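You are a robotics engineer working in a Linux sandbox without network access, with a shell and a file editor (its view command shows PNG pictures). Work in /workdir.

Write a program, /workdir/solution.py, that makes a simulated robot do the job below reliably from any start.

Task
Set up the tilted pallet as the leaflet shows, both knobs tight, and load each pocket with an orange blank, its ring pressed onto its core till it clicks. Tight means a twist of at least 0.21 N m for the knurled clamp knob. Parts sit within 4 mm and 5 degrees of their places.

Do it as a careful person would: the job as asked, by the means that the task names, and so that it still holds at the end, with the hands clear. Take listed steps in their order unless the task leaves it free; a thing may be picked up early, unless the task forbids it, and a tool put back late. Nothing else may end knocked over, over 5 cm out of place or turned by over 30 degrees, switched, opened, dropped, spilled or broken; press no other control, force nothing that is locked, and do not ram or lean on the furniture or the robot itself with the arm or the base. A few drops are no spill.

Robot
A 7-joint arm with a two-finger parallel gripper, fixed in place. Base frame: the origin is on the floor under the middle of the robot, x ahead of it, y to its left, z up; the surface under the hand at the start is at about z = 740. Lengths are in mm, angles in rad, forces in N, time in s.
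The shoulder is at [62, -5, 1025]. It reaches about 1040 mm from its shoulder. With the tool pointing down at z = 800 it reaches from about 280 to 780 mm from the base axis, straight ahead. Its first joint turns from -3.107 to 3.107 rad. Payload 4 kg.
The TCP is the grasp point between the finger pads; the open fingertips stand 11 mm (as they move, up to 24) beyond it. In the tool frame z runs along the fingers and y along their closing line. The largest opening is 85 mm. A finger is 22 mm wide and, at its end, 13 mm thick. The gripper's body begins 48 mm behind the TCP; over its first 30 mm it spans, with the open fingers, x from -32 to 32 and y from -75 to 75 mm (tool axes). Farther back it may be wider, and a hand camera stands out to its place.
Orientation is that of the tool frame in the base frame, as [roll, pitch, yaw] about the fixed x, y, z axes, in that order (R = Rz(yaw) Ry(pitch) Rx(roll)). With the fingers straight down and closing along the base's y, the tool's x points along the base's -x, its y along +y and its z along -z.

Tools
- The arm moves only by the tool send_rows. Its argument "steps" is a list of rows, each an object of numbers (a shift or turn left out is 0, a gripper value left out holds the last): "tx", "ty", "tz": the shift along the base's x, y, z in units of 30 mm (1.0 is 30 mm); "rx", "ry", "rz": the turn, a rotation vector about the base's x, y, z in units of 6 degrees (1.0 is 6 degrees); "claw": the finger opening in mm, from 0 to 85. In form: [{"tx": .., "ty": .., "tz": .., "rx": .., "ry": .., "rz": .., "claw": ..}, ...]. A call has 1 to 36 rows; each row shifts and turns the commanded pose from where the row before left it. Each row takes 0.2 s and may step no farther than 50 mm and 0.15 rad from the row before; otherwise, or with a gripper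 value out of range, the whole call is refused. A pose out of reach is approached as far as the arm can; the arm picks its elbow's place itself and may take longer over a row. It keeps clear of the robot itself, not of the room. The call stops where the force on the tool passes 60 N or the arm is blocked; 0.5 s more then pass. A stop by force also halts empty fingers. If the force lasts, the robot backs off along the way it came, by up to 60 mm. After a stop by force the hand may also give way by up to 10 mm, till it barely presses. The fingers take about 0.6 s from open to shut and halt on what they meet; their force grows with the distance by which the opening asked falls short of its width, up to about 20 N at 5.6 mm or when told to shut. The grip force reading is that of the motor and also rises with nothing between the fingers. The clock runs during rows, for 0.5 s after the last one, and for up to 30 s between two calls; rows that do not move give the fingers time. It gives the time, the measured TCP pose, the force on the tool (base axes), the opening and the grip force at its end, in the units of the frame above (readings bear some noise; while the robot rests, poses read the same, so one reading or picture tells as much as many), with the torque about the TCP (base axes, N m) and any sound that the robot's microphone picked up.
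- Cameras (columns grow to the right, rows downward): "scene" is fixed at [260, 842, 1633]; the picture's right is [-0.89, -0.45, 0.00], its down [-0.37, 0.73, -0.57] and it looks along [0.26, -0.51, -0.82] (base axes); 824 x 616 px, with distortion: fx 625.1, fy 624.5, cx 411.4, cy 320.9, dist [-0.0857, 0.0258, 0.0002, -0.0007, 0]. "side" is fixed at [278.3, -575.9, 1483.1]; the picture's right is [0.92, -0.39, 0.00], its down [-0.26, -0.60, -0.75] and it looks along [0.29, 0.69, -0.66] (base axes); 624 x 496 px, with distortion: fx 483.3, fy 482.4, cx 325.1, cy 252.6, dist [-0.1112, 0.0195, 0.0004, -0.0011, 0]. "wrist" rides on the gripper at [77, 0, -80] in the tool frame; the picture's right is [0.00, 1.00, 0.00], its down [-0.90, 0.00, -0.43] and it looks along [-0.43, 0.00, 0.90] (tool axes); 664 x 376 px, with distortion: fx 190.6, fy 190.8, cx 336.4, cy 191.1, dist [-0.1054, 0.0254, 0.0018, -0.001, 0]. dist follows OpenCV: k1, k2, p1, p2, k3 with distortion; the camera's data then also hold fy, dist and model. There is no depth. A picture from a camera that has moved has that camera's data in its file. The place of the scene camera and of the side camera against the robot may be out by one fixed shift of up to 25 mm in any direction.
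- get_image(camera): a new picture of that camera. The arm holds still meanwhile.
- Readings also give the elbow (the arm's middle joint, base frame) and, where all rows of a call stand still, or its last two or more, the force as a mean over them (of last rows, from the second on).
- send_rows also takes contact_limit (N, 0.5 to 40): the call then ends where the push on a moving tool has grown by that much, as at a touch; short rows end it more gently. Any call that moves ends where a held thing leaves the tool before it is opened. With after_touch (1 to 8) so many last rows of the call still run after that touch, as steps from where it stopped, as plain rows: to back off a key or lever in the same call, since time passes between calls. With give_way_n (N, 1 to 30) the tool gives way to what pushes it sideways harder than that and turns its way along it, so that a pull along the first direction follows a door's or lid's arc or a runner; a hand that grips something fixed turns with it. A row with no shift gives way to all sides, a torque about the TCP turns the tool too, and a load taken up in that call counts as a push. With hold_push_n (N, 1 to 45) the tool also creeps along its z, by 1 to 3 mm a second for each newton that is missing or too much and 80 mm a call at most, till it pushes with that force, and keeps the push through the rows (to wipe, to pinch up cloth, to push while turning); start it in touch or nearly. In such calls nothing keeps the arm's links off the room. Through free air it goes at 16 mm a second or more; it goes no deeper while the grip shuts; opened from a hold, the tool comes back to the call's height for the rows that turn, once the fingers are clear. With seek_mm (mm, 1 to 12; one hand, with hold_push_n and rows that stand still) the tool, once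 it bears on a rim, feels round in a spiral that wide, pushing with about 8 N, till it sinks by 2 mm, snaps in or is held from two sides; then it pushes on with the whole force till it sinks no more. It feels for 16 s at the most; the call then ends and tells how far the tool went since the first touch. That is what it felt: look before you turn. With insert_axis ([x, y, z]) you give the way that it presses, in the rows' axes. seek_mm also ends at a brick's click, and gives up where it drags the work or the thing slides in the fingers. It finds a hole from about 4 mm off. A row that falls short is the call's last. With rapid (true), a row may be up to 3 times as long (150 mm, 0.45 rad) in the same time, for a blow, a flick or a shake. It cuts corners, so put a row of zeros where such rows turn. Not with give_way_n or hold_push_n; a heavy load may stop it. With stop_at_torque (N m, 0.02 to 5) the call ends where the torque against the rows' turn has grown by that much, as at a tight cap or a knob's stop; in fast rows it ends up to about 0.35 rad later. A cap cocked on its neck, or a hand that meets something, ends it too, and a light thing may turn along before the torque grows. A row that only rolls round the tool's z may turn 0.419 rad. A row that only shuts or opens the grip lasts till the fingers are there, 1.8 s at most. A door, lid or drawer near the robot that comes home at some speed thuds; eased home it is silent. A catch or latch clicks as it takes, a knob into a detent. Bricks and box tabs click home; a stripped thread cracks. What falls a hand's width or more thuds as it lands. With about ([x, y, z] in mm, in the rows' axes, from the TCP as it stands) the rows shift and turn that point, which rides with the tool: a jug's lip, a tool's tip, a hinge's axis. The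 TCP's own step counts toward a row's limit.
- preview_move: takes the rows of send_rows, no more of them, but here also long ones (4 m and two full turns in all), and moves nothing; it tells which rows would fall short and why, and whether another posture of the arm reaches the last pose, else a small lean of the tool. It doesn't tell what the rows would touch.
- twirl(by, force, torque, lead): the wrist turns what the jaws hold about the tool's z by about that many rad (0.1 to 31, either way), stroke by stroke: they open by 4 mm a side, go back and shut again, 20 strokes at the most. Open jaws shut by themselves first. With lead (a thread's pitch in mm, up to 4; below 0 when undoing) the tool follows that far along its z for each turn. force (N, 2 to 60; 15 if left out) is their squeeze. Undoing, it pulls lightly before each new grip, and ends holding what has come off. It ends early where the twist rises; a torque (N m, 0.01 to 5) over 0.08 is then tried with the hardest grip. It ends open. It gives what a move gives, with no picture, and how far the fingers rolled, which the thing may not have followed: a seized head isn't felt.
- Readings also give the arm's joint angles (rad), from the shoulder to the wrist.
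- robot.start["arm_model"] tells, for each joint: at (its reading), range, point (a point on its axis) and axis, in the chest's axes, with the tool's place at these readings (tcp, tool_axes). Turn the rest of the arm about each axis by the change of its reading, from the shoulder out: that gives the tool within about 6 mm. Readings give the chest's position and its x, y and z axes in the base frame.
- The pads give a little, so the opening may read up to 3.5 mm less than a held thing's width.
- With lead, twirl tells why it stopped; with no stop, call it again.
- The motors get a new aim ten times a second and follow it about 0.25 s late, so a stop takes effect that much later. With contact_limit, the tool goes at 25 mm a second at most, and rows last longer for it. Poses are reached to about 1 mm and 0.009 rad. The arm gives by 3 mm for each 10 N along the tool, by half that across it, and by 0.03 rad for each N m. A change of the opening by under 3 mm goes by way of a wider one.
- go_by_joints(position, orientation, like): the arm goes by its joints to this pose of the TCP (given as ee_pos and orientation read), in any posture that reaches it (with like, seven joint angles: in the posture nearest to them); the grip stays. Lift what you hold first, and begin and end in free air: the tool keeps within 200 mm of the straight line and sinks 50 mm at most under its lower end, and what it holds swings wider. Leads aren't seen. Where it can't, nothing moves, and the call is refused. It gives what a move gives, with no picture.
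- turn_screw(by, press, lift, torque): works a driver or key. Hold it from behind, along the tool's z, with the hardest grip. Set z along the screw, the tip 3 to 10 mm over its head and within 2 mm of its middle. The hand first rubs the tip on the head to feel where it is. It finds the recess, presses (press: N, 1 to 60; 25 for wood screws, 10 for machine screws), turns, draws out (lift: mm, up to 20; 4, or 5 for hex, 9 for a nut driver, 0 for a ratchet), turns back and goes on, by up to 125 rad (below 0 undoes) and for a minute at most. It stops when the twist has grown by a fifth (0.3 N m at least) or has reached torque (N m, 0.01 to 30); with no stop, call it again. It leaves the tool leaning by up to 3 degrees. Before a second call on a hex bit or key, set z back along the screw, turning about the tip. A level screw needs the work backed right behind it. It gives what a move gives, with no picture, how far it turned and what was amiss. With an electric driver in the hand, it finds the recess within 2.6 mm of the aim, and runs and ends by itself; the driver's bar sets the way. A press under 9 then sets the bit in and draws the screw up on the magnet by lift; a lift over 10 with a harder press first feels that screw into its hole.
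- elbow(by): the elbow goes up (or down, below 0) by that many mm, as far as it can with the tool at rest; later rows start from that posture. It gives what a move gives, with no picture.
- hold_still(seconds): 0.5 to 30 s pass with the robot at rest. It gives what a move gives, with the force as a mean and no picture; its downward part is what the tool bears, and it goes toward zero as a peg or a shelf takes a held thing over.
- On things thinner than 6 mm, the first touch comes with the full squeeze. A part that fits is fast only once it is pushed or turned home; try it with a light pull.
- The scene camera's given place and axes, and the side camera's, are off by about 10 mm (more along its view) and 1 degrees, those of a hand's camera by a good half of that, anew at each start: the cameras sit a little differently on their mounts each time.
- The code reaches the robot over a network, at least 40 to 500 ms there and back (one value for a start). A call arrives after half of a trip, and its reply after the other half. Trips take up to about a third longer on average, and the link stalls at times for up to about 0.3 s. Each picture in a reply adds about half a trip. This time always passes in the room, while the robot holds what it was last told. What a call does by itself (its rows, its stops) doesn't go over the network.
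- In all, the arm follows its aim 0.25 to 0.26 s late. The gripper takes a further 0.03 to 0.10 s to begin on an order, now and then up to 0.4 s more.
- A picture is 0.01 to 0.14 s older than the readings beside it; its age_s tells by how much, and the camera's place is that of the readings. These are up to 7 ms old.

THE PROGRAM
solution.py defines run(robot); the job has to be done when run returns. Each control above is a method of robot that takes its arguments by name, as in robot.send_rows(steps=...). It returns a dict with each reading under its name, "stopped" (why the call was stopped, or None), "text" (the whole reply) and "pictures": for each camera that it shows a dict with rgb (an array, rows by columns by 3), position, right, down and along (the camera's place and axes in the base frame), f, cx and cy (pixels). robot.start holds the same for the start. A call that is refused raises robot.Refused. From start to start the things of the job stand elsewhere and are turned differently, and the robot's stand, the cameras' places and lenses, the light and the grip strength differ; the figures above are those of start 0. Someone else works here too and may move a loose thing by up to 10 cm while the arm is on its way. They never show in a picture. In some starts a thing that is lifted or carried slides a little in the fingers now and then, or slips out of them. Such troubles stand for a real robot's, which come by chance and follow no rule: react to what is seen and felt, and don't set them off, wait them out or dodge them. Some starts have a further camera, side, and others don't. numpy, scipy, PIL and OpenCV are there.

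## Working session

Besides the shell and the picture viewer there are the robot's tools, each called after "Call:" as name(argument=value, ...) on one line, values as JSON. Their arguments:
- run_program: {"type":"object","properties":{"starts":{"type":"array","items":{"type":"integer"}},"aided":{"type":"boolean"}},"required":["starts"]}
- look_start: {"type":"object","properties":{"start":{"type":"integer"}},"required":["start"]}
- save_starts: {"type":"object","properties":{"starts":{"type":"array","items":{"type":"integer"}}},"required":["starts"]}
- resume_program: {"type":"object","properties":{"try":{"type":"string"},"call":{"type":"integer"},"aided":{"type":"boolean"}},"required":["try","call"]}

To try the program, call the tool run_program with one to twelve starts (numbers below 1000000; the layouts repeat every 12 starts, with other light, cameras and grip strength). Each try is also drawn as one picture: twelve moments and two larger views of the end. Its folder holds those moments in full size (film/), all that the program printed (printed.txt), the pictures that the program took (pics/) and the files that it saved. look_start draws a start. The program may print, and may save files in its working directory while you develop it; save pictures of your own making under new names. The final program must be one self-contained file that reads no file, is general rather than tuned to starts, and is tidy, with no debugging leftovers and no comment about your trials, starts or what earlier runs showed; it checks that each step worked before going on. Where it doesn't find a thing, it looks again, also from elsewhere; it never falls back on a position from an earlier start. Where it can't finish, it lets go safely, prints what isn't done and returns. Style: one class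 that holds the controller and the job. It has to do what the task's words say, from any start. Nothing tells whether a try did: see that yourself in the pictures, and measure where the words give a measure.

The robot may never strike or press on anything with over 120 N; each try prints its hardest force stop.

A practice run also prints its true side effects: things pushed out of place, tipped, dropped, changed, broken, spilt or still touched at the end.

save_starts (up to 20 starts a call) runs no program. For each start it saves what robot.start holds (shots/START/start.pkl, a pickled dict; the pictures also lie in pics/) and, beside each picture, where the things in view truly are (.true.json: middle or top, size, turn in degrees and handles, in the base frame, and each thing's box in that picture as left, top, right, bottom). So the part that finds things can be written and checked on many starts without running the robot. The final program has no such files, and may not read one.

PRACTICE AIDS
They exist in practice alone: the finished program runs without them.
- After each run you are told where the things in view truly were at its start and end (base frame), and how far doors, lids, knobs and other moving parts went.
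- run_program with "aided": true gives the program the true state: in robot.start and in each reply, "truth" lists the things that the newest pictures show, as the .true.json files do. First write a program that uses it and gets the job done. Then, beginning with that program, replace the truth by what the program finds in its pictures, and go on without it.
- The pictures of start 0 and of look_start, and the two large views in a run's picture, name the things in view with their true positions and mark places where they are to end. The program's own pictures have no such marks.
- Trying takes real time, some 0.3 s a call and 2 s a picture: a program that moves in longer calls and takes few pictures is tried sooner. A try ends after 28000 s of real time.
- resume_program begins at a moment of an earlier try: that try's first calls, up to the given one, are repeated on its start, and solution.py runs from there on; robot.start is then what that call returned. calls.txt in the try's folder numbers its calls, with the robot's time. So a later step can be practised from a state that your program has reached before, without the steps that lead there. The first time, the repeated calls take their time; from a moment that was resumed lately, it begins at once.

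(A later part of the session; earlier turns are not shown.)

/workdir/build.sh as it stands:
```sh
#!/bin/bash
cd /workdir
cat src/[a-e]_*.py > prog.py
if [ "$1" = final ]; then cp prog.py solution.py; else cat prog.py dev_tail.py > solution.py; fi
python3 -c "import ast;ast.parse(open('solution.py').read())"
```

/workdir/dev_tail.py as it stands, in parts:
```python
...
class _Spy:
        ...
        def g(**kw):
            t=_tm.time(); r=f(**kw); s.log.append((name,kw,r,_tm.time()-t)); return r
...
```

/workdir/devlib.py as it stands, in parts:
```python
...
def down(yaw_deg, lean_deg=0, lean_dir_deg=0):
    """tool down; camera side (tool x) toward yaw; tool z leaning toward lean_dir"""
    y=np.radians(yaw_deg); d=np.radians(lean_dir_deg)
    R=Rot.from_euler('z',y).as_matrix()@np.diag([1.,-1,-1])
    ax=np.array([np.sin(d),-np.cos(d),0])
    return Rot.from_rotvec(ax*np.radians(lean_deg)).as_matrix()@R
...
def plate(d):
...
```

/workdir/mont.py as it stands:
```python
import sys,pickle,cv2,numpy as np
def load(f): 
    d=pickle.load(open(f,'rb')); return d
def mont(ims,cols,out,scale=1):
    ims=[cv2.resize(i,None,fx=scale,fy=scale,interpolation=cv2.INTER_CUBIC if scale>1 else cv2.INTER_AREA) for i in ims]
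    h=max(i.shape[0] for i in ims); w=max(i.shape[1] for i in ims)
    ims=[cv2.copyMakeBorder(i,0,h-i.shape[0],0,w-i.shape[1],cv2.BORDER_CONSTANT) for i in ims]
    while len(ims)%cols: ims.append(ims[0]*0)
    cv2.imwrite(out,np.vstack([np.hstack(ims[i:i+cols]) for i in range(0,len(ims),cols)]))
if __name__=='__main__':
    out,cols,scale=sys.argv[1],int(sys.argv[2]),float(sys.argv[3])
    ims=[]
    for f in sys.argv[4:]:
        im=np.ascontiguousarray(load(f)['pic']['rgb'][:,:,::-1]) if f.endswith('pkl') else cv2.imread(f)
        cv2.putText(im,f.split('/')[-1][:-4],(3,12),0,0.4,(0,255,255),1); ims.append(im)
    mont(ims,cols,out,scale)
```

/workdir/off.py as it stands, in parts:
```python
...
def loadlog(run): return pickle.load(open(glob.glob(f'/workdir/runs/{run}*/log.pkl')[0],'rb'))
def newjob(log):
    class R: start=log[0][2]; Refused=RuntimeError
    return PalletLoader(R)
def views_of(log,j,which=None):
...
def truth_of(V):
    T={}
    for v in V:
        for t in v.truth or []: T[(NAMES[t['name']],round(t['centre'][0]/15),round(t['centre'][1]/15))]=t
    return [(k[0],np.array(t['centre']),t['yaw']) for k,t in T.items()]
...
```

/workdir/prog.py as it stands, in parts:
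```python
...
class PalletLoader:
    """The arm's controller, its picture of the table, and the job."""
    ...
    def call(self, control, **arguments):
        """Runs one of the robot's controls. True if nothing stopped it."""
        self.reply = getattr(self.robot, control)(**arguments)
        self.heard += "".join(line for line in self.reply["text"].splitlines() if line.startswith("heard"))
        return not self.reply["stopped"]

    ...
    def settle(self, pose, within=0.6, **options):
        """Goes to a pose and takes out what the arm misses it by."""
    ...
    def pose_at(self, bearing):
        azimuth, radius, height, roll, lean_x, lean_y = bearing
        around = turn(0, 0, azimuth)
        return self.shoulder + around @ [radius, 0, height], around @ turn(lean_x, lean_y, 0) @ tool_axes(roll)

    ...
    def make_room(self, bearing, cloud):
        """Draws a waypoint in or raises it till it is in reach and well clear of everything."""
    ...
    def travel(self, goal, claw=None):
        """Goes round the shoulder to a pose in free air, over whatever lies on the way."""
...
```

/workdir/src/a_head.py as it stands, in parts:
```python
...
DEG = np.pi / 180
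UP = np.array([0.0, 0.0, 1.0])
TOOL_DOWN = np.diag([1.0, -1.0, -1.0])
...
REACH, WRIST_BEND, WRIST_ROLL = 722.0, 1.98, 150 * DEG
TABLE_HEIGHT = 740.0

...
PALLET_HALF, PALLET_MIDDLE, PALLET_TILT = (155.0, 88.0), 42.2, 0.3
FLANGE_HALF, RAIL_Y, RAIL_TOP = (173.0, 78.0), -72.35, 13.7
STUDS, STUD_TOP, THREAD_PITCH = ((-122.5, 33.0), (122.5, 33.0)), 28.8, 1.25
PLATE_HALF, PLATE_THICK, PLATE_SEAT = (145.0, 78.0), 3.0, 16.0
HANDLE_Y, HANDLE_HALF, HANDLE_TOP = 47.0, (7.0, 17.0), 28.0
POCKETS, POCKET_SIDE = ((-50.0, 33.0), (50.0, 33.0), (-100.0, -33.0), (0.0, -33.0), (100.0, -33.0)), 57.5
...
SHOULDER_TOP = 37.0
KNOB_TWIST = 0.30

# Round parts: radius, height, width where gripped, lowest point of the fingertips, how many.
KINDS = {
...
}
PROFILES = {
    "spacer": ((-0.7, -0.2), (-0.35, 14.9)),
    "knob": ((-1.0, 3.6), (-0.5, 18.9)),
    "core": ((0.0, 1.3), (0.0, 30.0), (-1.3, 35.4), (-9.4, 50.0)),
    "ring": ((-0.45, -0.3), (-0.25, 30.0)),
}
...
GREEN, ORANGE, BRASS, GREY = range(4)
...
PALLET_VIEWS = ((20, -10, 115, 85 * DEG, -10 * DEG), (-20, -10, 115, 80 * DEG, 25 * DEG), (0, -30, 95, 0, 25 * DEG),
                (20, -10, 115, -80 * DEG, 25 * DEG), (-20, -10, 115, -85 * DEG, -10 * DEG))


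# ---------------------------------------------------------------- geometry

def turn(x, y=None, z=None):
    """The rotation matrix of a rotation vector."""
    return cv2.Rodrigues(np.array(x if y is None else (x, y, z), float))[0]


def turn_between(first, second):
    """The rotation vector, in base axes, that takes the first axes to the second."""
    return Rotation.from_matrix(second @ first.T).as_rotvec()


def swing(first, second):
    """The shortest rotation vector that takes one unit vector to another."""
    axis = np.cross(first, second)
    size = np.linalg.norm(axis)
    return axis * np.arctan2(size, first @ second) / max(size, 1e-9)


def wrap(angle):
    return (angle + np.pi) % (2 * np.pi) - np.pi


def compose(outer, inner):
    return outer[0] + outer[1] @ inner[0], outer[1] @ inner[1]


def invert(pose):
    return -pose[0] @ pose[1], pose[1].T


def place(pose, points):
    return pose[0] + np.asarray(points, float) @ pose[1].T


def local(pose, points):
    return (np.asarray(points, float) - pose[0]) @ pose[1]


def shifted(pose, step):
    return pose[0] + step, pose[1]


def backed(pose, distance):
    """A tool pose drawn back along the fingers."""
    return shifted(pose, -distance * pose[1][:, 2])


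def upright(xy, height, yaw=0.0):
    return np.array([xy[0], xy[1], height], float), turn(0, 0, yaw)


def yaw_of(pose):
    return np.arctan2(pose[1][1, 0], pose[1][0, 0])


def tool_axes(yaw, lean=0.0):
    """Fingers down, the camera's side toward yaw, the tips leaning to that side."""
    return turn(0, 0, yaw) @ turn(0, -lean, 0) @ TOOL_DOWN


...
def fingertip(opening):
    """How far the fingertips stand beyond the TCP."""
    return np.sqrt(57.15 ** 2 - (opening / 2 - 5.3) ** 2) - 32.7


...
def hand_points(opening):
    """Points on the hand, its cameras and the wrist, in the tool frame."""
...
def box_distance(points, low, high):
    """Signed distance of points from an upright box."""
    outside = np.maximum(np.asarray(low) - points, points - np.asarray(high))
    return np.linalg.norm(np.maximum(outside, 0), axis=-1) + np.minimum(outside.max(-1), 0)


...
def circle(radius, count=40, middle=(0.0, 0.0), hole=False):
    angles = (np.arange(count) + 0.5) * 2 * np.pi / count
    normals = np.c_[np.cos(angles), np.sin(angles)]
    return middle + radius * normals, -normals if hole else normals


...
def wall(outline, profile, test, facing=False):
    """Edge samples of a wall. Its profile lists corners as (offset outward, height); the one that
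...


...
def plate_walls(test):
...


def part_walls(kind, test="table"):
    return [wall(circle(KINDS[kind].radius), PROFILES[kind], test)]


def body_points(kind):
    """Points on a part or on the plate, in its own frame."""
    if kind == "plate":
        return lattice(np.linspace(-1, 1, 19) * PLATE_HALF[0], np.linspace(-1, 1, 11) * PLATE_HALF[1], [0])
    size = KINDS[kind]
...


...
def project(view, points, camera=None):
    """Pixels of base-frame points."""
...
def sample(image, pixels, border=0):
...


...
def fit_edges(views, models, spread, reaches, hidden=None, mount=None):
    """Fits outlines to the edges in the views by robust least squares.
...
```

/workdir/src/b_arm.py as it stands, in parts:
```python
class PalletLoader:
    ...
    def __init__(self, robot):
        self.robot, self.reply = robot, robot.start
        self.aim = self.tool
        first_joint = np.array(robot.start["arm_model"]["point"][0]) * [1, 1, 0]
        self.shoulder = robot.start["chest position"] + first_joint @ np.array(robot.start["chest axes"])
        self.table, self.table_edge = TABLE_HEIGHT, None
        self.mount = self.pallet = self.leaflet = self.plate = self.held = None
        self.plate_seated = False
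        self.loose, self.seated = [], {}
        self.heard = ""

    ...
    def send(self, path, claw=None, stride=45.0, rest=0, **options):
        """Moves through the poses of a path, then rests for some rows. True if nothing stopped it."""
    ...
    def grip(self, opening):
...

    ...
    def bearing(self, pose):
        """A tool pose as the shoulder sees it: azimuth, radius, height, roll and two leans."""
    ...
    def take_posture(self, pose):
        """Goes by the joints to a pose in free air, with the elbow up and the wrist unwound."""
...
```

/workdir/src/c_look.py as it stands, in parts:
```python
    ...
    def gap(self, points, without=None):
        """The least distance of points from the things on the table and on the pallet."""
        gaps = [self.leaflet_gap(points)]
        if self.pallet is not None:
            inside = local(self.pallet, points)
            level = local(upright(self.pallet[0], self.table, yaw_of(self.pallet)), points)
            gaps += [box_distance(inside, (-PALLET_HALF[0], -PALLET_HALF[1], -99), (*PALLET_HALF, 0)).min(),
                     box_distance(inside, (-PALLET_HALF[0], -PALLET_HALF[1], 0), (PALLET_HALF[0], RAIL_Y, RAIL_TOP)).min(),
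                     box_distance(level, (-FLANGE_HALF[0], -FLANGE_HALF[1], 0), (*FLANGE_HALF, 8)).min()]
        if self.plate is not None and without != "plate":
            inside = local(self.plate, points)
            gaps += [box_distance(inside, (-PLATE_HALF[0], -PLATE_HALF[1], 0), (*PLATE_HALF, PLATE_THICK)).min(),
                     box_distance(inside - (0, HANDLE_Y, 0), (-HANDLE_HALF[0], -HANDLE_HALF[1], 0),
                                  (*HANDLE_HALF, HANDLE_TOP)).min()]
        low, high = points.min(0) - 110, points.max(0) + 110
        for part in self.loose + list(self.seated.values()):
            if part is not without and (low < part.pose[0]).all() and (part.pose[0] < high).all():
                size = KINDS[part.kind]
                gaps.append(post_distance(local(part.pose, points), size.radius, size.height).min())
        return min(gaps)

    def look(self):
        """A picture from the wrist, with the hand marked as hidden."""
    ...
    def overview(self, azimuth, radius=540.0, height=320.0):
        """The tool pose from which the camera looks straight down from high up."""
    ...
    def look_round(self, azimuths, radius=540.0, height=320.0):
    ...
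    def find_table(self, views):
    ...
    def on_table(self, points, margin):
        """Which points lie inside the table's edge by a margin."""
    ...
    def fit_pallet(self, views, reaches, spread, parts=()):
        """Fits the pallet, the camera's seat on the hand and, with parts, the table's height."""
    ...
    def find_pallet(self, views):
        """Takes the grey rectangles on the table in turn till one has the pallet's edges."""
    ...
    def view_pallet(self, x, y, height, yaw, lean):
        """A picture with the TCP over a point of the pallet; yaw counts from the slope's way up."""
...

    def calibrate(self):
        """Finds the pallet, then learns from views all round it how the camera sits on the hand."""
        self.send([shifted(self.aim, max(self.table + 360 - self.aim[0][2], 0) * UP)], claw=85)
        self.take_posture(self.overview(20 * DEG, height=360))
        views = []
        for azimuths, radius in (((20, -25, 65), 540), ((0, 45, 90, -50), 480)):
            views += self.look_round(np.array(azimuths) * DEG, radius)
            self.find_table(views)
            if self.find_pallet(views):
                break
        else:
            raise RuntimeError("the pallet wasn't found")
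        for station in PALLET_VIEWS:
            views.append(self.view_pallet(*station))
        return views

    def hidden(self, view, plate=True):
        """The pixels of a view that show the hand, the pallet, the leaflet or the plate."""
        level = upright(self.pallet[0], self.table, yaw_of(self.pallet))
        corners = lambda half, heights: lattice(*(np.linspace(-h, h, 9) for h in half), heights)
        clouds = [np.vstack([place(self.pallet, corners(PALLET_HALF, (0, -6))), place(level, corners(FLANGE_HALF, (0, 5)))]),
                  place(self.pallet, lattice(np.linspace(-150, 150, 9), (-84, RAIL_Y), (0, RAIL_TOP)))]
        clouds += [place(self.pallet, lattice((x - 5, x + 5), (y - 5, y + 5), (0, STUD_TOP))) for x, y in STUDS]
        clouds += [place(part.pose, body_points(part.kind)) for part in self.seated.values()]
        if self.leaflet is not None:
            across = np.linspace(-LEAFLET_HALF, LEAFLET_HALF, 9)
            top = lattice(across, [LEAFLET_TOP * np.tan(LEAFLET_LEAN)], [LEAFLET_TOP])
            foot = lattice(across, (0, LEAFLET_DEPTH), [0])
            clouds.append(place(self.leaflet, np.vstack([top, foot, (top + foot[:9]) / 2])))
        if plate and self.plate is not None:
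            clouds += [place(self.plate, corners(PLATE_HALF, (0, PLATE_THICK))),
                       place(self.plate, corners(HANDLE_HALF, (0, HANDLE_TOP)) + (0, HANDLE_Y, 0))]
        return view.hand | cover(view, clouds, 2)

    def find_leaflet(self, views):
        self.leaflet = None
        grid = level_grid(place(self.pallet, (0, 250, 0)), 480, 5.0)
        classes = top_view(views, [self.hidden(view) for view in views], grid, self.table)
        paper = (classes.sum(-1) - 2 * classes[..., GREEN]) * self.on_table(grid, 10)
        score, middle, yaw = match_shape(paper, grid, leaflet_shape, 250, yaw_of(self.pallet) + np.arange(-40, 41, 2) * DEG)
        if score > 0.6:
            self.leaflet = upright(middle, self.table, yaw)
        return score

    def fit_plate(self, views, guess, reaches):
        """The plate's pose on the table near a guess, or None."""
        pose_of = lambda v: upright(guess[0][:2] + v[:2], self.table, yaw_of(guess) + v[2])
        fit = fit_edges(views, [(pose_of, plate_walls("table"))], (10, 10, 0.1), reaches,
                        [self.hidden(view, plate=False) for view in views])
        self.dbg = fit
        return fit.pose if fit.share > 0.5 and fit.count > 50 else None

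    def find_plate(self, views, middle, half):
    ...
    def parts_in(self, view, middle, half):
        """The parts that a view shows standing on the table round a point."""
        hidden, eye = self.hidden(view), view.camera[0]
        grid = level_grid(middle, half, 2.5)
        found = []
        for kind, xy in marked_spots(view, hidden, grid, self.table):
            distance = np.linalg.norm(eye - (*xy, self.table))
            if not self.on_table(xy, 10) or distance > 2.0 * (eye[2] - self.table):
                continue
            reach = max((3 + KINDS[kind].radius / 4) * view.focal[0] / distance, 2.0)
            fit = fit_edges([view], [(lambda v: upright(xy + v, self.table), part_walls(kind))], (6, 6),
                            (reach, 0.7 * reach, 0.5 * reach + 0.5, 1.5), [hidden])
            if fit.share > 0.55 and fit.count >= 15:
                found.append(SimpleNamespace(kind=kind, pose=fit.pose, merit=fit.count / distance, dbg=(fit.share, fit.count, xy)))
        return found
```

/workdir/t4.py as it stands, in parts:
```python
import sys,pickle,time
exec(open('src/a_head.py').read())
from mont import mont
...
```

```bash
cd /workdir && python3 - <<'EOF'
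s=open('src/a_head.py').read()
a=s.index('# Round parts: radius'); b=s.index('PROFILES = {')
s=s[:a]+'''# Each kind of part: its radius and height; the width where it is gripped and the fingertips' least height
# there; its places on the pallet, how far over them it can first touch, and the push that ends its way down;
# and the test that tells its edge from whatever lies behind it.
KINDS = {
    "spacer": SimpleNamespace(radius=9.0, height=16.0, width=18.0, tips=3.5, entry=STUD_TOP, push=4.0, test="brass",
                              places=[(x, y, 0.0) for x, y in STUDS]),
    "plate": SimpleNamespace(height=HANDLE_TOP, tips=6.5, entry=STUD_TOP - PLATE_SEAT, push=5.0, test="metal",
                             places=[(0.0, 0.0, PLATE_SEAT)]),
    "knob": SimpleNamespace(radius=15.0, height=20.0, width=30.0, tips=4.0, entry=STUD_TOP - PLATE_TOP, push=3.0,
                            test="dark", places=[(x, y, PLATE_TOP) for x, y in STUDS]),
    "core": SimpleNamespace(radius=27.5, height=52.0, width=36.0, tips=39.0, entry=PLATE_TOP, push=4.0, test="orange",
                            places=[(x, y, 0.0) for x, y in POCKETS]),
    "ring": SimpleNamespace(radius=27.5, height=32.0, width=55.0, tips=9.0, entry=15.0, push=8.0, test="orange",
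                            places=[(x, y, SHOULDER_TOP) for x, y in POCKETS]),
}
'''+s[b:]
s=s.replace('PLATE_HALF, PLATE_THICK, PLATE_SEAT = (145.0, 78.0), 3.0, 16.0','PLATE_HALF, PLATE_THICK, PLATE_SEAT, PLATE_TOP = (145.0, 78.0), 3.2, 16.0, 19.2')
s=s.replace('''def part_walls(kind, test="table"):
    return [wall(circle(KINDS[kind].radius), PROFILES[kind], test)]
''','''def part_walls(kind, test="table"):
    if kind == "plate":
        return plate_walls(test)
    if kind == "core" and test == "orange":
        return [wall(circle(KINDS[kind].radius), PROFILES[kind][:1], test, facing=True)]
    return [wall(circle(KINDS[kind].radius), PROFILES[kind], test)]
''')
open('src/a_head.py','w').write(s)

s=open('src/c_look.py').read()
a=s.index('    def calibrate(self):'); b=s.index('    def hidden(')
s=s[:a]+s[b:]
s=s.replace('''        self.dbg = fit
''','').replace(''', dbg=(fit.share, fit.count, xy)''','').replace('''        return score
''','')
s=s.replace('''        if self.plate is not None and without != "plate":
            inside = local(self.plate, points)''','''        if self.plate is not None and without is not self.plate:
            inside = local(self.plate.pose, points)''')
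s=s.replace('''        for part in self.loose + list(self.seated.values()):
            if part is not without and (low''','''        for part in self.loose + list(self.seated.values()):
            if part is not without and part is not self.plate and (low''')
s=s.replace('''for part in self.seated.values()]
        if self.leaflet''','''for part in self.seated.values()]
        if self.leaflet''')
s=s.replace('place(self.plate, corners(PLATE_HALF','place(self.plate.pose, corners(PLATE_HALF').replace('place(self.plate, corners(HANDLE_HALF','place(self.plate.pose, corners(HANDLE_HALF')
s=s.replace('''        """The plate's pose on the table near a guess, or None."""''','''        """The plate on the table near a guess, or None."""''')
s=s.replace('return fit.pose if fit.share > 0.5 and fit.count > 50 else None','return SimpleNamespace(kind="plate", pose=fit.pose) if fit.share > 0.55 and fit.count > 50 else None')
s+='''
    def note_parts(self, view, middle=None, half=None):
        """Brings the list of loose parts up to date from a view. Gives the parts that it shows."""
        eye = view.camera[0]
        found = self.parts_in(view, eye if middle is None else middle, half or 1.7 * (eye[2] - self.table))
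        hidden = self.hidden(view)
        for part in list(self.loose):
            size = KINDS[part.kind]
            body = place(part.pose, np.c_[circle(0.7 * size.radius, 12)[0], np.full(12, size.height / 2)])
            seen = sample(view.classes * ~hidden[..., None], project(view, body)[None])[0]
            if seen[:, GREEN].mean() > 0.75 and np.linalg.norm(part.pose[0] - eye) < 2 * (eye[2] - self.table):
                self.loose.remove(part)
        for part in sorted(found, key=lambda part: part.merit):
            room = lambda other: KINDS[part.kind].radius + KINDS[other.kind].radius - 3
            rivals = [other for other in self.loose if np.linalg.norm(other.pose[0] - part.pose[0]) < room(other)]
            if all(part.merit > 0.7 * other.merit for other in rivals):
                self.loose = [other for other in self.loose if not any(other is rival for rival in rivals)] + [part]
        return found

    def note_plate(self, views, middle, half):
        """Looks for the plate on the table, unless it is in the hand or on the pallet."""
        if ("plate", 0) in self.seated or self.held and self.held.kind == "plate":
            return
        near = self.plate and self.fit_plate(views, self.plate.pose, (6, 4, 3, 2))
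        self.plate = near or self.find_plate(views, middle, half)

    def survey(self):
        """Finds the table and the pallet, learns from views all round the pallet how the camera
        sits on the hand, then finds everything else."""
        self.send([shifted(self.aim, max(self.table + 360 - self.aim[0][2], 0) * UP)], claw=85)
        self.take_posture(self.overview(20 * DEG, height=360))
        views = []
        for azimuths, radius in (((20, -25, 65), 540), ((0, 45, 90, -50), 480)):
            views += self.look_round(np.array(azimuths) * DEG, radius)
            self.find_table(views)
            if self.find_pallet(views):
                break
        else:
            raise RuntimeError("the pallet wasn't found")
        self.find_leaflet(views)
        high = list(views)
        views += [self.view_pallet(*station) for station in PALLET_VIEWS]
        self.fit_pallet(views, (14, 10, 7, 4), 1.0)
        if self.fit_pallet(views, (3, 2), 0.5).share < 0.6:
            raise RuntimeError("the pallet's edges don't agree from view to view")
        self.find_leaflet(views)
        self.note_plate(high, self.pallet[0], 650)
        for view in views:
            self.note_parts(view)
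        self.fit_pallet(views, (3, 2), 0.5, [part for part in self.loose if part.kind in ("ring", "core")])

    def candidates(self, kind):
        if kind == "plate":
            return [self.plate] if self.plate else []
        return [part for part in self.loose if part.kind == kind]

    def search(self, kind):
        """Looks over the table from one place after another till a part of this kind turns up."""
        ahead = self.bearing((self.pallet[0], TOOL_DOWN))[0]
        for azimuth, radius in SEARCH_VIEWS:
            if self.candidates(kind):
                break
            view, = self.look_round([ahead + azimuth * DEG], radius)
            if not self.plate:
                self.note_plate([view], view.camera[0], 600)
            self.note_parts(view)
        if not self.candidates(kind):
            raise RuntimeError(f"no {kind} was found on the table")
'''
open('src/c_look.py','w').write(s)
s=open('src/a_head.py').read()
s=s.replace('''-85 * DEG, -10 * DEG))
''','''-85 * DEG, -10 * DEG))
# Where the table is searched from: degrees round the shoulder from the pallet, and the radius.
SEARCH_VIEWS = ((0, 400), (-35, 420), (-45, 660), (-20, 700), (5, 720), (35, 660), (40, 420), (60, 560), (-65, 520))
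''')
open('src/a_head.py','w').write(s)
s=open('src/b_arm.py').read()
s=s.replace('''        self.plate_seated = False
''','')
open('src/b_arm.py','w').write(s)
EOF
cat > src/d_plan.py <<'EOF'

    # ------------------------------------------------------------ planning

    def place_of(self, kind, index):
        """The pose in which a part is to sit; the pockets go with the plate, a ring with its core."""
        origin = np.array(KINDS[kind].places[index])
        below = self.seated.get({"core": ("plate", 0), "ring": ("core", index)}.get(kind))
        if below:
            origin[:2] = local(self.pallet, place(below.pose, (*origin[:2] * (kind == "core"), 0)))[:2]
        return place(self.pallet, origin), self.pallet[1]

    def strain(self, tools, opening, without=None):
        """A cost for tool poses that are near the end of reach or near things; infinite if one won't do."""
        spare, roll = min(map(self.spare_reach, tools)), abs(self.bearing(tools[0])[3])
        if spare < 0 or roll > WRIST_ROLL:
            return np.inf
        cloud = hand_points(opening)
        points = np.vstack([place(tool, cloud) for tool in tools])
        gap = self.gap(points, without)
        if gap < 1.5 or points[:, 2].min() < self.table + 1:
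            return np.inf
        return 4 * roll ** 2 + 0.5 * max(25 - spare, 0) + 4 * max(9 - gap, 0) + 0.3 * max(20 - gap, 0)

    def plan_seating(self, kind, grip, seat, width):
        """The cost and the pose of the best turn of a seat about its axis, for a part held at grip."""
        best = (np.inf, None)
        for spin in np.arange(1 if kind == "plate" else 24) * 15 * DEG:
            turned = seat[0], seat[1] @ turn(0, 0, spin)
            tool = compose(turned, invert(grip))
            roll = self.bearing(tool)[3]
            if 4 * roll ** 2 < best[0]:
                tools = [shifted(tool, height * seat[1][:, 2]) for height in (0, 15, 30, KINDS[kind].entry + 30)]
                best = min(best, (self.strain(tools, width + 10, self.plate if kind == "plate" else None), turned),
                           key=lambda choice: choice[0])
        return best

    def grasps(self, part):
        """The ways to take a part from above: (cost, tool pose, width)."""
        size = KINDS[part.kind]
        for lean in np.array([0, 7, -7, 14, -14, 21, -21, 28, -28, 35, -35]) * DEG:
            for k in range(4 if part.kind == "plate" else 24):
                if part.kind == "plate":
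                    yaw, middle, width = k * np.pi / 2, (0, HANDLE_Y), 2 * HANDLE_HALF[1 - k % 2]
                else:
                    yaw, middle, width = k * 15 * DEG, (0, 0), size.width
                axes = tool_axes(yaw, lean)
                tips = np.r_[middle + 10 * np.sin(lean) * np.array([np.cos(yaw), np.sin(yaw)]),
                             size.tips + 11 * abs(np.sin(lean))]
                cost = 40 * abs(lean) + 12 * (lean < 0) + 400 * (part.kind == "knob" and lean != 0)
                yield cost, compose(part.pose, backed((tips, axes), fingertip(width))), width

    def plan_grasp(self, part, seat, avoid=()):
        """The best grasp on a part as (tool pose, width), or None. avoid lists tool axes that failed."""
        best = (np.inf, None)
        for cost, tool, width in sorted(self.grasps(part), key=lambda grasp: grasp[0]):
            cost += 30 * sum(np.linalg.norm(turn_between(axes, tool[1])) < 0.6 for axes in avoid)
            if cost + 4 * self.bearing(tool)[3] ** 2 >= best[0]:
                continue
            tools = [backed(tool, distance) for distance in (0, 15, 30, STAND_OFF)] + [shifted(tool, 30 * UP), shifted(tool, 70 * UP)]
            cost += self.strain(tools, width + 14, part)
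            if cost >= best[0]:
                continue
            if part.kind == "plate":
                cost += min(self.plan_seating("plate", compose(invert(tool), part.pose), seat, width)[0], 400)
            else:
                sight = np.linspace(part.pose[0] + 8 * UP, place(backed(tool, STAND_OFF), CAMERA), 25)
                cost += 5 * np.clip(KINDS[part.kind].radius / 2 + 3 - self.gap(sight[3:], part), 0, 12)
            if cost < best[0]:
                best = (cost, (tool, width))
        self.dbg = best[0]
        return best[1]
EOF
sed -i 's/^TABLE_HEIGHT = 740.0/TABLE_HEIGHT, CAMERA, STAND_OFF = 740.0, (77.0, 0.0, -80.0), 65.0/' src/a_head.py
./build.sh
cat > t13.py <<'EOF'
from off import *
cal=pickle.load(open('cal.pkl','rb'))
for s in range(24,36):
    log=loadlog(f'010_start{s}'); j=newjob(log); j.pallet,j.mount,j.table,j.table_edge,j.leaflet,P=cal[s]; V=views_of(log,j)
    j.plate=SimpleNamespace(kind='plate',pose=P)
    j.loose=[SimpleNamespace(kind=k,pose=upright(c,740),merit=1) for k,c,_ in truth_of(V) if k in KINDS and k!='plate']
    t=time.time(); print(s,end=' ')
    for kind in KINDS:
        for i in range(len(KINDS[kind].places)):
            part=j.candidates(kind)[0]; seat=j.place_of(kind,i); g=j.plan_grasp(part,seat)
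            if g is None: print(kind[0].upper()+':NONE',end=' ')
            else:
                b=j.bearing(g[0]); c,turned=j.plan_seating(kind,compose(invert(g[0]),part.pose),seat,g[1])
                print('%s:%d/%d/%.0f>%.0f'%(kind[0],np.hypot(*b[4:])/DEG+.5,b[3]/DEG,j.dbg,c),end=' ')
            j.loose=[p for p in j.loose if p is not part]; part.pose=seat; j.seated[kind,i]=part
    print('%.0fs'%(time.time()-t))
EOF
python3 t13.py
```

```text
24 s:0/55/5>25 s:0/1/2>25 p:35/-29/26>0 k:0/6/0>20 k:0/39/3>20 c:0/3/0>3 c:7/4/5>2 c:0/5/0>0 c:0/-4/0>0 c:14/3/10>0 r:7/-2/5>21 r:0/5/0>20 r:7/-6/5>20 r:0/5/0>19 r:0/0/0>19 3s
25 s:0/-5/0>25 s:0/-13/0>25 p:0/-25/10>9 k:0/-1/0>20 k:0/6/29>20 c:0/5/0>4 c:0/4/0>3 c:0/0/0>0 c:7/0/5>0 c:21/0/15>0 r:0/5/0>21 r:14/5/12>20 r:0/-3/0>19 r:0/4/0>19 r:0/-5/0>20 3s
26 s:0/-11/0>25 s:0/4/0>25 p:21/34/17>1 k:0/-29/2>20 k:0/4/0>20 c:0/-4/0>3 c:0/2/0>2 c:0/2/0>0 c:14/3/10>0 c:0/-6/0>0 r:0/-7/0>20 r:0/-6/0>20 r:0/3/0>19 r:0/6/0>19 r:7/-6/5>20 3s
27 s:0/49/3>25 s:0/40/4>25 p:0/-86/9>0 k:0/-3/0>20 k:0/10/1>20 c:0/0/0>4 c:0/-9/1>4 c:0/-4/0>0 c:0/0/0>0 c:14/1/10>0 r:0/-3/0>21 r:0/-49/3>21 r:0/-4/4>19 r:7/-4/5>20 r:14/-3/10>20 3s
28 s:7/-8/8>25 s:7/-4/5>25 p:21/-13/15>0 k:0/5/0>20 k:0/25/2>20 c:0/-12/1>4 c:0/7/0>3 c:0/-1/0>0 c:28/-6/20>0 c:7/5/5>0 r:0/-6/0>21 r:7/1/5>20 r:0/5/0>19 r:0/-6/0>19 r:0/-45/3>19 3s
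29 s:0/20/1>25 s:7/-11/6>25 p:0/-57/11>7 k:0/2/0>20 k:0/-9/2>20 c:0/7/0>3 c:0/7/0>2 c:0/1/0>0 c:0/1/0>0 c:0/4/0>0 r:0/-5/0>20 r:0/-31/3>20 r:14/4/15>20 r:0/0/0>19 r:0/5/0>19 3s
30 s:21/-26/15>25 s:0/-25/1>25 p:21/48/34>16 k:0/142/53>20 k:0/-28/2>20 c:0/7/0>3 c:0/5/0>2 c:0/3/0>0 c:0/-10/3>0 c:0/-13/0>0 r:0/-6/0>20 r:0/32/1>20 r:21/-4/15>20 r:0/2/0>19 r:0/0/0>19 3s
31 S:NONE s:0/7/0>25 p:7/-31/6>0 k:0/-1/0>20 k:0/-23/3>20 c:0/0/0>4 c:28/7/20>5 c:7/6/5>0 c:7/-4/5>0 c:0/2/0>0 r:0/-5/0>21 r:0/-4/0>21 r:14/0/15>20 r:28/-7/20>21 r:21/0/16>20 5s
32 s:0/2/0>25 s:0/23/2>25 p:0/-24/1>0 k:0/26/1>20 k:0/16/3>20 c:0/-2/0>3 c:0/4/0>4 c:0/7/0>0 c:0/1/0>0 c:0/-3/0>0 r:14/-1/10>20 r:7/2/5>20 r:0/4/0>19 r:35/0/24>20 r:28/1/20>21 3s
33 s:0/0/0>25 s:0/-1/0>25 p:7/40/7>0 k:0/-5/0>20 k:0/-1/0>20 c:0/5/0>4 c:0/-3/0>4 c:35/6/24>0 c:0/3/0>0 c:7/-7/5>0 r:0/0/0>21 r:7/-3/5>20 r:7/0/5>20 r:0/-17/0>19 r:0/-5/0>19 3s
34 s:0/6/0>25 s:0/-55/5>25 p:28/-42/23>0 k:0/3/0>20 k:0/-1/0>20 c:0/-1/0>4 c:0/-7/0>4 c:0/7/0>0 c:0/-1/0>0 c:7/-13/5>0 r:0/2/0>21 r:7/7/6>20 r:14/-5/10>20 r:7/-3/5>20 r:21/6/15>20 3s
35 s:0/0/0>25 s:0/4/0>25 p:14/63/33>14 k:0/-34/1>20 k:0/-12/2>20 c:0/0/0>3 c:0/6/0>2 c:0/1/0>0 c:7/0/5>0 c:14/-9/10>0 r:0/-1/0>20 r:0/2/0>20 r:0/-53/4>19 r:0/-5/0>19 r:14/0/10>20 3s
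```

```bash
cd /workdir && python3 - <<'EOF'
s=open('src/d_plan.py').read()
a=s.index('    def plan_seating'); 
s=s[:a]+'''    def plan_seating(self, kind, grip, seat, width):
        """The cost and the pose of the best turn of a seat about its axis, for a part held at grip."""
        below = [part for part in self.seated.values() if np.linalg.norm(part.pose[0] - seat[0]) < 45]
        without = self.plate if kind == "plate" else below[0] if kind == "ring" and below else None
        best = (np.inf, None)
        for spin in np.arange(1 if kind == "plate" else 24) * 15 * DEG:
            turned = seat[0], seat[1] @ turn(0, 0, spin)
            tool = compose(turned, invert(grip))
            if 4 * self.bearing(tool)[3] ** 2 < best[0]:
                tools = [shifted(tool, height * seat[1][:, 2]) for height in (0, 15, 30, KINDS[kind].entry + HOVER)]
                best = min(best, (self.strain(tools, width + 10, without), turned), key=lambda choice: choice[0])
        return best

    @staticmethod
    def grasps(part):
        """The ways to take a part from above: (cost, tool pose, width)."""
        size = KINDS[part.kind]
        if part.kind == "plate":
            turns = [(k * np.pi / 2, (0, HANDLE_Y), 2 * HANDLE_HALF[1 - k % 2], 0) for k in range(4)]
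        else:
            turns = [(k * 15 * DEG, (0, 0), size.width, aside) for k in range(24) for aside in (0, -3, 3, -6, 6)]
        for lean in np.array([0, 7, -7, 14, -14, 21, -21, 28, -28, 35, -35]) * DEG:
            for yaw, middle, width, aside in turns:
                tips = np.r_[middle + (aside + 10 * np.sin(lean)) * np.array([np.cos(yaw), np.sin(yaw)]),
                             size.tips + 11 * abs(np.sin(lean))]
                cost = 40 * abs(lean) + 12 * (lean < 0) + 6 * abs(aside)
                if part.kind == "knob" and (lean or aside):
                    cost += REGRASP_COST
                yield cost, compose(part.pose, backed((tips, tool_axes(yaw, lean)), fingertip(width))), width

    def grasp_strain(self, part, tool, width):
        way = [backed(tool, distance) for distance in (0, 15, 30, STAND_OFF)]
        return self.strain(way + [shifted(tool, height * UP) for height in (15, 30, 70)], width + 14, part)

    def plan_grasp(self, part, seat, avoid=()):
        """The best grasp on a part as (cost, tool pose, width). avoid lists tool axes that failed."""
        best = (np.inf, None, None)
        for cost, tool, width in sorted(self.grasps(part), key=lambda grasp: grasp[0]):
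            if cost >= best[0]:
                break
            cost += 30 * sum(np.linalg.norm(turn_between(axes, tool[1])) < 0.6 for axes in avoid)
            if cost + 4 * self.bearing(tool)[3] ** 2 >= best[0]:
                continue
            cost += self.grasp_strain(part, tool, width)
            if cost >= best[0]:
                continue
            if part.kind == "plate":
                cost += min(self.plan_seating("plate", compose(invert(tool), part.pose), seat, width)[0], REGRASP_COST)
            else:
                sight = np.linspace(part.pose[0] + 8 * UP, place(backed(tool, STAND_OFF), CAMERA), 25)
                cost += 5 * np.clip(KINDS[part.kind].radius / 2 + 3 - self.gap(sight[3:], part), 0, 12)
            best = min(best, (cost, tool, width), key=lambda choice: choice[0])
        return best

    def free_spot(self, seat):
        """A clear place on the table for the held part, from where it can be taken to its seat."""
        held = self.held
        body = body_points(held.kind)
        spots = [self.pose_at((azimuth, radius, self.table - self.shoulder[2], 0, 0, 0))[0]
                 for azimuth in np.arange(-90, 130, 4) * DEG for radius in range(400, 681, 35)]
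        for spot in sorted(spots, key=lambda spot: np.linalg.norm(spot - self.tool[0])):
            ahead = self.bearing((spot, TOOL_DOWN))[0] - np.pi / 2
            for yaw in ahead + np.array([0, 45, -45, 90, -90, 135, -135] if held.kind == "plate" else [0]) * DEG:
                part = SimpleNamespace(kind=held.kind, pose=upright(spot, self.table, yaw))
                points = place(part.pose, body)
                if self.on_table(points, 25).all() and self.gap(points) > 25:
                    cost, pose = self.plan_seating(held.kind, held.pose, part.pose, held.width)
                    if cost < np.inf and self.plan_grasp(part, seat)[0] < REGRASP_COST:
                        return pose
        raise RuntimeError(f"there is no free place to take a new grip on the {held.kind}")
'''
open('src/d_plan.py','w').write(s)
s=open('src/a_head.py').read()
s=s.replace('TABLE_HEIGHT, CAMERA, STAND_OFF = 740.0, (77.0, 0.0, -80.0), 65.0','''TABLE_HEIGHT, CAMERA = 740.0, (77.0, 0.0, -80.0)
# The hand looks from STAND_OFF before a grasp, and holds a part HOVER over its place for a look.
STAND_OFF, HOVER, REGRASP_COST = 65.0, 25.0, 300.0''')
open('src/a_head.py','w').write(s)
s=open('src/c_look.py').read()
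s=s.replace('''box_distance(inside, (-PALLET_HALF[0], -PALLET_HALF[1], -99), (*PALLET_HALF, 0)).min(),
                     box_distance(inside, (-PALLET_HALF[0], -PALLET_HALF[1], 0), (PALLET_HALF[0], RAIL_Y, RAIL_TOP)).min(),''','''box_distance(inside, (-PALLET_HALF[0], -PALLET_HALF[1], -99), (*PALLET_HALF, 0)).min(),
                     box_distance(inside, (-PALLET_HALF[0], RAIL_Y - 12, 0), (PALLET_HALF[0], RAIL_Y, RAIL_TOP)).min(),''')
s=s.replace('''        clouds += [place(part.pose, body_points(part.kind)) for part in self.seated.values()]
''','''        clouds += [place(part.pose, body_points(part.kind)) for part in self.seated.values() if part is not self.plate]
''')
s+='''
    def check_hold(self):
        """Looks at the held part and corrects its pose in the hand where it has slid."""
        view, held = self.look(), self.held
        pivot = np.array([0, 0, fingertip(held.width) - 8])

        def grip_of(v):
            spin = turn(v[3:])
            return compose((pivot + v[:3] - spin @ pivot, spin), held.pose)

        spread = (3, 1, 3, 0.02, 0.1, 0.02) if held.kind == "plate" else (2, 0.5, 3, 0.01, 0.08, 0.01)
        fit = fit_edges([view], [(lambda v: compose(view.tool, grip_of(v)), part_walls(held.kind, KINDS[held.kind].test))],
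                        spread, (9, 6, 4, 2))
        self.dbg = fit
        if held.kind == "plate" and fit.share > 0.4:
            held.pose = grip_of(fit.values)

    def find_seated(self, kind, pose):
        """Looks for a part at a pose on the pallet. Gives the pose at which it sits, or None."""
        view = self.look()
        pose_of = lambda v: compose(pose, upright(v, 0, v[2]))
        fit = fit_edges([view], [(pose_of, part_walls(kind, KINDS[kind].test))],
                        (2, 2, 0.01 if kind == "plate" else 1e-4), (5, 3, 2))
        self.dbg = fit
        return fit.pose if kind == "plate" else pose
'''
open('src/c_look.py','w').write(s)
EOF
cat > src/e_job.py <<'EOF'

    # ------------------------------------------------------------ handling

    def holding(self):
        """Whether the fingers still stand as wide as the part that they took."""
        if self.held and abs(self.opening - self.held.width) > 5:
            self.held = None
        return self.held is not None

    def go(self, goal, claw=None):
        """Travels to a pose, by another posture if need be. False if the load was lost on the way."""
        loaded = self.held is not None
        for _ in range(3):
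            arrived = self.travel(goal, claw)
            if loaded and not self.holding():
                return False
            if arrived:
                return True
            bearing = self.bearing(self.aim)
            bearing[2] = max(bearing[2], self.table + 250 - self.shoulder[2])
            self.make_room(bearing, hand_points(85))
            self.send([self.pose_at(bearing)])
            self.take_posture(self.pose_at(bearing))
        raise RuntimeError("the arm can't get to where it has to be")

    def see_again(self, part):
        """The part as the camera now shows it from close by, or None; what is round it is noted too."""
        view = self.look()
        if part.kind == "plate":
            self.note_plate([view], part.pose[0], 320)
            self.note_parts(view, part.pose[0], 260)
            return self.plate
        found = [other for other in self.note_parts(view, part.pose[0], 190) if other.kind == part.kind]
        seen = min(found, key=lambda other: np.linalg.norm(other.pose[0] - part.pose[0]), default=None)
        self.loose = [other for other in self.loose if other is not part and other is not seen] + [seen] * bool(seen)
        return seen

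    def take(self, part, tool, width):
        """Goes down over a part, grips it and lifts it. True if it came along."""
        self.send([tool], stride=5, contact_limit=6)
        if np.linalg.norm(self.tool[0] - tool[0]) < 5:
            self.settle(tool)
            self.grip(0)
            if abs(self.opening - width) < 4:
                planned, measured = (compose(invert(pose), part.pose) for pose in (tool, self.tool))
                grip = np.array([measured[0][0], planned[0][1], measured[0][2]]), planned[1]
                self.held = SimpleNamespace(kind=part.kind, pose=grip, width=width)
                self.loose = [other for other in self.loose if other is not part]
                self.plate = None if part is self.plate else self.plate
                self.send([shifted(self.aim, 30 * UP)], stride=8)
                return self.holding()
            self.grip(max(width, self.opening) + 14)
        self.send([backed(tool, STAND_OFF)], stride=20)
        return False

    def fetch(self, kind, seat):
        """Picks a part of this kind from the table, after a last look at it from just above."""
        avoid = []
        for _ in range(12):
            self.search(kind)
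            plans = [(self.plan_grasp(part, seat, avoid), part) for part in self.candidates(kind)]
            (cost, tool, width), part = min(plans, key=lambda plan: plan[0][0])
            if tool is None:
                raise RuntimeError(f"there is no way to grip a {kind}")
            self.go(backed(tool, STAND_OFF), claw=width + 14)
            seen = self.see_again(part)
            if seen:
                moved = np.linalg.norm(seen.pose[0] - part.pose[0]) + 60 * abs(wrap(yaw_of(seen.pose) - yaw_of(part.pose)))
                tool = compose(seen.pose, compose(invert(part.pose), tool))
                if moved > 8 or self.grasp_strain(seen, tool, width) == np.inf:
                    continue
                if self.take(seen, tool, width):
                    return
            avoid.append(tool[1])
        raise RuntimeError(f"no {kind} could be picked up")

    def tool_over(self, seat, height):
        """The tool pose that has the held part so high over a seat."""
        return compose(shifted(seat, height * seat[1][:, 2]), invert(self.held.pose))

    def height_over(self, seat):
        return local(seat, place(self.tool, self.held.pose[0]))[2]

    def release(self, seat):
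        """Lets the held part go and draws the hand clear of it. Gives the part."""
        part = SimpleNamespace(kind=self.held.kind, pose=seat, merit=0.0)
        self.grip(self.held.width + 10)
        self.held = None
        self.send([shifted(self.aim, 45 * seat[1][:, 2])], stride=15, rest=1)
        return part

    def set_down(self, seat):
        """Puts the held part on the table, to take a better grip on it."""
        spot = self.free_spot(seat)
        if self.go(self.tool_over(spot, 25)):
            self.send([self.tool_over(spot, -8)], stride=2, contact_limit=4)
            if self.holding():
                part = self.release(spot)
                if part.kind == "plate":
                    self.plate = part
                else:
                    self.loose.append(part)

    def feel(self, seat, force, width):
        """Lets the held part feel round on a rim till it finds its way down."""
        self.send([], rest=4, hold_push_n=force, seek_mm=width, insert_axis=(-seat[1][:, 2]).tolist())

    def insert(self, seat):
        """Lowers the held part onto its seat. True if it got as far as it can go by a push."""
        kind = self.held.kind
        size = KINDS[kind]
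        self.settle(self.tool_over(seat, size.entry + 5), within=0.5)
        self.heard = ""
        for push in size.push * np.array([1, 1.5, 2]):
            if not self.holding():
                return False
            self.send([self.tool_over(seat, -4)], stride=2, contact_limit=float(push))
            if self.holding() and self.height_over(seat) > size.entry - 3:
                self.feel(seat, 6 if kind == "knob" else 8, 4)
            if not self.holding():
                return False
            height = self.height_over(seat)
            if kind == "knob":
                return abs(height - size.entry) < 5
            if "snap" in self.heard if kind == "ring" else height < 2.5:
                return True
        return kind in ("spacer", "core") and height < size.entry - 6

    def tighten(self, seat):
        """Screws the knob on the stud down till the twist has risen to KNOB_TWIST. True if it has."""
        rolled = 0.0
        for _ in range(8):
            self.call("twirl", by=25.0, force=15.0, torque=KNOB_TWIST, lead=THREAD_PITCH)
            self.aim = self.tool
            rolled += self.reply.get("fingers rolled", 0.0)
            if self.reply["stopped"]:
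                break
            height = max(KINDS["knob"].entry - rolled * THREAD_PITCH / (2 * np.pi), 1.0)
            axes = turn(swing(self.tool[1][:, 2], -seat[1][:, 2])) @ self.tool[1]
            self.settle((self.tool_over(seat, height)[0], axes))
        return "torque asked" in str(self.reply["stopped"])

    def fit(self, kind, index):
        """One step of the leaflet: brings a part to its place and makes sure that it sits there."""
        for _ in range(8):
            seat = self.place_of(kind, index)
            if not self.holding():
                self.fetch(kind, seat)
            cost, seat = self.plan_seating(kind, self.held.pose, seat, self.held.width)
            askew = np.linalg.norm(self.held.pose[0][:2]) + 25 * np.linalg.norm(self.held.pose[1][:2, 2])
            if cost == np.inf or kind == "knob" and askew > 2.5:
                self.set_down(self.place_of(kind, index))
                continue
            if not self.go(self.tool_over(seat, KINDS[kind].entry + HOVER)):
                continue
            self.check_hold()
            if not self.insert(seat):
                if self.held:
                    self.send([self.tool_over(seat, KINDS[kind].entry + HOVER)], stride=8)
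                continue
            fast = self.tighten(seat) if kind == "knob" else True
            part = self.release(seat)
            pose = self.find_seated(kind, seat)
            if pose and fast:
                part.pose = pose
                self.seated[kind, index] = part
                self.plate = part if kind == "plate" else self.plate
                return
        raise RuntimeError(f"a {kind} wouldn't go into its place")

    def run(self):
        self.survey()
        for kind, size in KINDS.items():
            for index in range(len(size.places)):
                self.fit(kind, index)
        self.go(self.overview(self.bearing((self.pallet[0], TOOL_DOWN))[0], 480), claw=85)


def run(robot):
    PalletLoader(robot).run()
EOF
cat > dev_tail.py <<'EOF'


import pickle as _pk, time as _tm, traceback as _tb
np.set_printoptions(precision=1,suppress=True,linewidth=200)
class _Spy:
    def __init__(s, robot):
        s._r=robot; s.start=robot.start; s.Refused=robot.Refused; s.log=[('start',{},{k:v for k,v in robot.start.items() if k!='pictures'},0)]
    def __getattr__(s,name):
        f=getattr(s._r,name)
        def g(**kw):
            t=_tm.time(); r=f(**kw); s.log.append((name,kw,r,_tm.time()-t))
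            if r.get('stopped') or 'heard' in r['text'] or name=='twirl':
                j=_J[0]; loc=local(j.pallet,r['ee_pos']) if j.pallet is not None and 'ee_pos' in r else ''
                _say('     #%d'%(len(s.log)-1),name,[k for k in kw if k!='steps' and name!='twirl'],loc,'w',r.get('grip_width'),str(r.get('stopped'))[:46],[l[:48] for l in r['text'].split('\n') if l.startswith(('heard','fingers r','the tool went'))])
            return r
        return g
_J=[None]; _out=[]
def _say(*a): _out.append(' '.join(map(str,a)))
def _short(x):
    if isinstance(x,SimpleNamespace) and hasattr(x,'pose') and hasattr(x,'kind'): return '%s%s'%(x.kind,x.pose[0])
    if isinstance(x,tuple) and len(x)==2 and isinstance(x[1],np.ndarray): return str(x[0])
    if isinstance(x,(str,int,float,bool,type(None),np.bool_)): return str(x)
    return '.'
def _wrap(name):
    f=getattr(PalletLoader,name)
    def g(self,*a,**k):
        _J[0]=self; n=len(self.robot.log); self.dbg=None
        if name=='fit': _say('== fit',a,'t',self.reply['time'])
        _S.append((n,name,a,_pk.dumps({k:v for k,v in self.__dict__.items() if k not in('robot','reply','dbg')})))
        r=f(self,*a,**k); d=self.dbg; self.dbg=None
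        extra=''
        if d is not None and hasattr(d,'values'): extra='%s share %.2f n %d'%(np.where(np.arange(len(d.values))>=(3 if len(d.values)==6 else 2),d.values/DEG,d.values),d.share,d.count)
        if name=='take': b=self.bearing(a[1]); extra='lean %.0f roll %.0f w %.1f'%(np.hypot(*b[4:])/DEG,b[3]/DEG,self.opening)
        if name=='insert' and self.held: extra='at %s'%local(a[0],place(self.tool,self.held.pose[0]))
        if name=='survey': extra='%s table %.1f mount %s %s'%(self.pallet[0],self.table,self.mount[0],sorted(p.kind[0] for p in self.loose))
        if name!='fit' and not(name=='go' and r) and not(name=='search' and n==len(self.robot.log)): _say('  #%d'%n,name,*[_short(x) for x in a[:1]],'->',_short(r),extra)
        return r
    setattr(PalletLoader,name,g)
_S=[]
for _n in _WRAP if '_WRAP' in globals() else 'survey search fit go see_again take set_down insert tighten check_hold find_seated recover review press right'.split():
    if hasattr(PalletLoader,_n): _wrap(_n)
_run=run
def run(robot):
    spy=_Spy(robot); t=_tm.time()
    try: _run(spy)
    except Exception: _say(_tb.format_exc()); print(_tb.format_exc()[-300:])
    _pk.dump(spy.log,open('log.pkl','wb')); _pk.dump(_S,open('states.pkl','wb')); open('trace.txt','w').write('\n'.join(_out)+'\n')
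    print('calls',len(spy.log),'real %.0f'%(_tm.time()-t),'in calls %.0f'%sum(l[3] for l in spy.log),'seated',len(_J[0].seated))
EOF
./build.sh
python3 - <<'EOF'
s=open('/workdir/t13.py').read()
s=s.replace("g=j.plan_grasp(part,seat)","c0,*g=j.plan_grasp(part,seat)").replace("if g is None","if g[0] is None").replace("j.dbg","c0").replace("range(24,36)","(30,31)")
open('/workdir/t13.py','w').write(s)
EOF
python3 t13.py
```

```text
30 s:21/-26/15>25 s:0/-25/1>25 p:21/48/34>16 k:0/-37/34>20 k:0/-28/2>20 c:0/7/0>3 c:0/5/0>2 c:0/3/0>0 c:0/-10/3>0 c:0/-13/0>0 r:0/-6/0>5 r:0/32/1>3 r:21/-4/15>1 r:0/2/0>19 r:0/0/0>0 4s
31 s:14/4/79>25 s:0/7/0>25 p:7/-31/6>0 k:0/-1/0>20 k:0/-23/3>20 c:0/0/0>4 c:28/7/20>5 c:7/6/5>0 c:7/-4/5>0 c:0/2/0>0 r:0/-5/0>4 r:0/-4/0>5 r:14/0/15>0 r:28/-7/20>21 r:21/0/16>0 11s
```

```bash
cd /workdir && python3 - <<'EOF'
s=open('src/c_look.py').read()
s=s.replace('''                self.loose.remove(part)
''','''                self.forget(part)
''').replace('''                self.loose = [other for other in self.loose if not any(other is rival for rival in rivals)] + [part]
''','''                self.forget(*rivals)
                self.loose.append(part)
''').replace('''    def note_parts(self''','''    def forget(self, *parts):
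        self.loose = [other for other in self.loose if not any(other is part for part in parts)]
        if any(self.plate is part for part in parts):
            self.plate = None

    def note_parts(self''')
open('src/c_look.py','w').write(s)
s=open('src/e_job.py').read()
s=s.replace('''        self.loose = [other for other in self.loose if other is not part and other is not seen] + [seen] * bool(seen)
''','''        self.forget(part, seen)
        if seen:
            self.loose.append(seen)
''').replace('''                self.loose = [other for other in self.loose if other is not part]
                self.plate = None if part is self.plate else self.plate
''','''                self.forget(part)
''')
open('src/e_job.py','w').write(s)
EOF
./build.sh
```

```text
(no output)
```

Call:
run_program(starts=[24], aided=true)

```text
start 24: the program ran to its end; ended at 900 s after 343 calls; force stops 0; side effects: none; picture: runs/011_start24/film.png
truly, at the start (base frame, mm): pocket plate middle [624.0, 567.0, 754.0], turned -75.0 degrees; brass spacer middle [503.0, 153.0, 748.0], turned 5.0 degrees; brass spacer middle [674.0, -17.0, 748.0], turned 161.0 degrees; orange cored blank middle [500.0, 218.0, 766.0], turned 179.0 degrees; orange cored blank middle [769.0, -60.0, 766.0], turned 77.0 degrees; orange cored blank middle [473.0, -151.0, 766.0], turned 56.0 degrees; orange cored blank middle [510.0, 37.0, 766.0], turned -170.0 degrees; orange cored blank middle [798.0, 150.0, 766.0], turned -177.0 degrees; knurled clamp knob middle [490.0, 344.0, 750.0], turned 133.0 degrees; knurled clamp knob middle [463.0, 290.0, 750.0], turned 7.0 degrees; orange blank ring middle [745.0, -148.0, 756.0], turned -125.0 degrees; orange blank ring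 middle [587.0, -47.0, 756.0], turned -71.0 degrees; orange blank ring middle [725.0, -283.0, 756.0], turned 33.0 degrees; orange blank ring middle [617.0, -213.0, 756.0], turned 158.0 degrees; orange blank ring middle [470.0, -241.0, 756.0], turned 8.0 degrees
truly, at the end (base frame, mm): pocket plate middle [642.0, 200.0, 811.0], turned -90.0 degrees; brass spacer middle [679.0, 78.0, 799.0], turned -71.0 degrees; brass spacer middle [679.0, 322.0, 799.0], turned -169.0 degrees; orange cored blank middle [674.0, 250.0, 817.0], turned -151.0 degrees; orange cored blank middle [610.0, 200.0, 797.0], turned 91.0 degrees; orange cored blank middle [611.0, 301.0, 797.0], turned 84.0 degrees; orange cored blank middle [673.0, 150.0, 816.0], turned -124.0 degrees; orange cored blank middle [610.0, 100.0, 797.0], turned -177.0 degrees; knurled clamp knob middle [673.0, 322.0, 820.0], turned 89.0 degrees; knurled clamp knob middle [673.0, 78.0, 820.0], turned -86.0 degrees; orange blank ring middle [602.0, 200.0, 822.0], turned -95.0 degrees; orange blank ring middle [666.0, 250.0, 842.0], turned -12.0 degrees; orange blank ring middle [602.0, 100.0, 822.0], turned 79.0 degrees; orange blank ring middle [603.0, 301.0, 822.0], turned 173.0 degrees; orange blank ring middle [665.0, 150.0, 842.0], turned 73.0 degrees
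calls 344 real 831 in calls 804 seated 15
```

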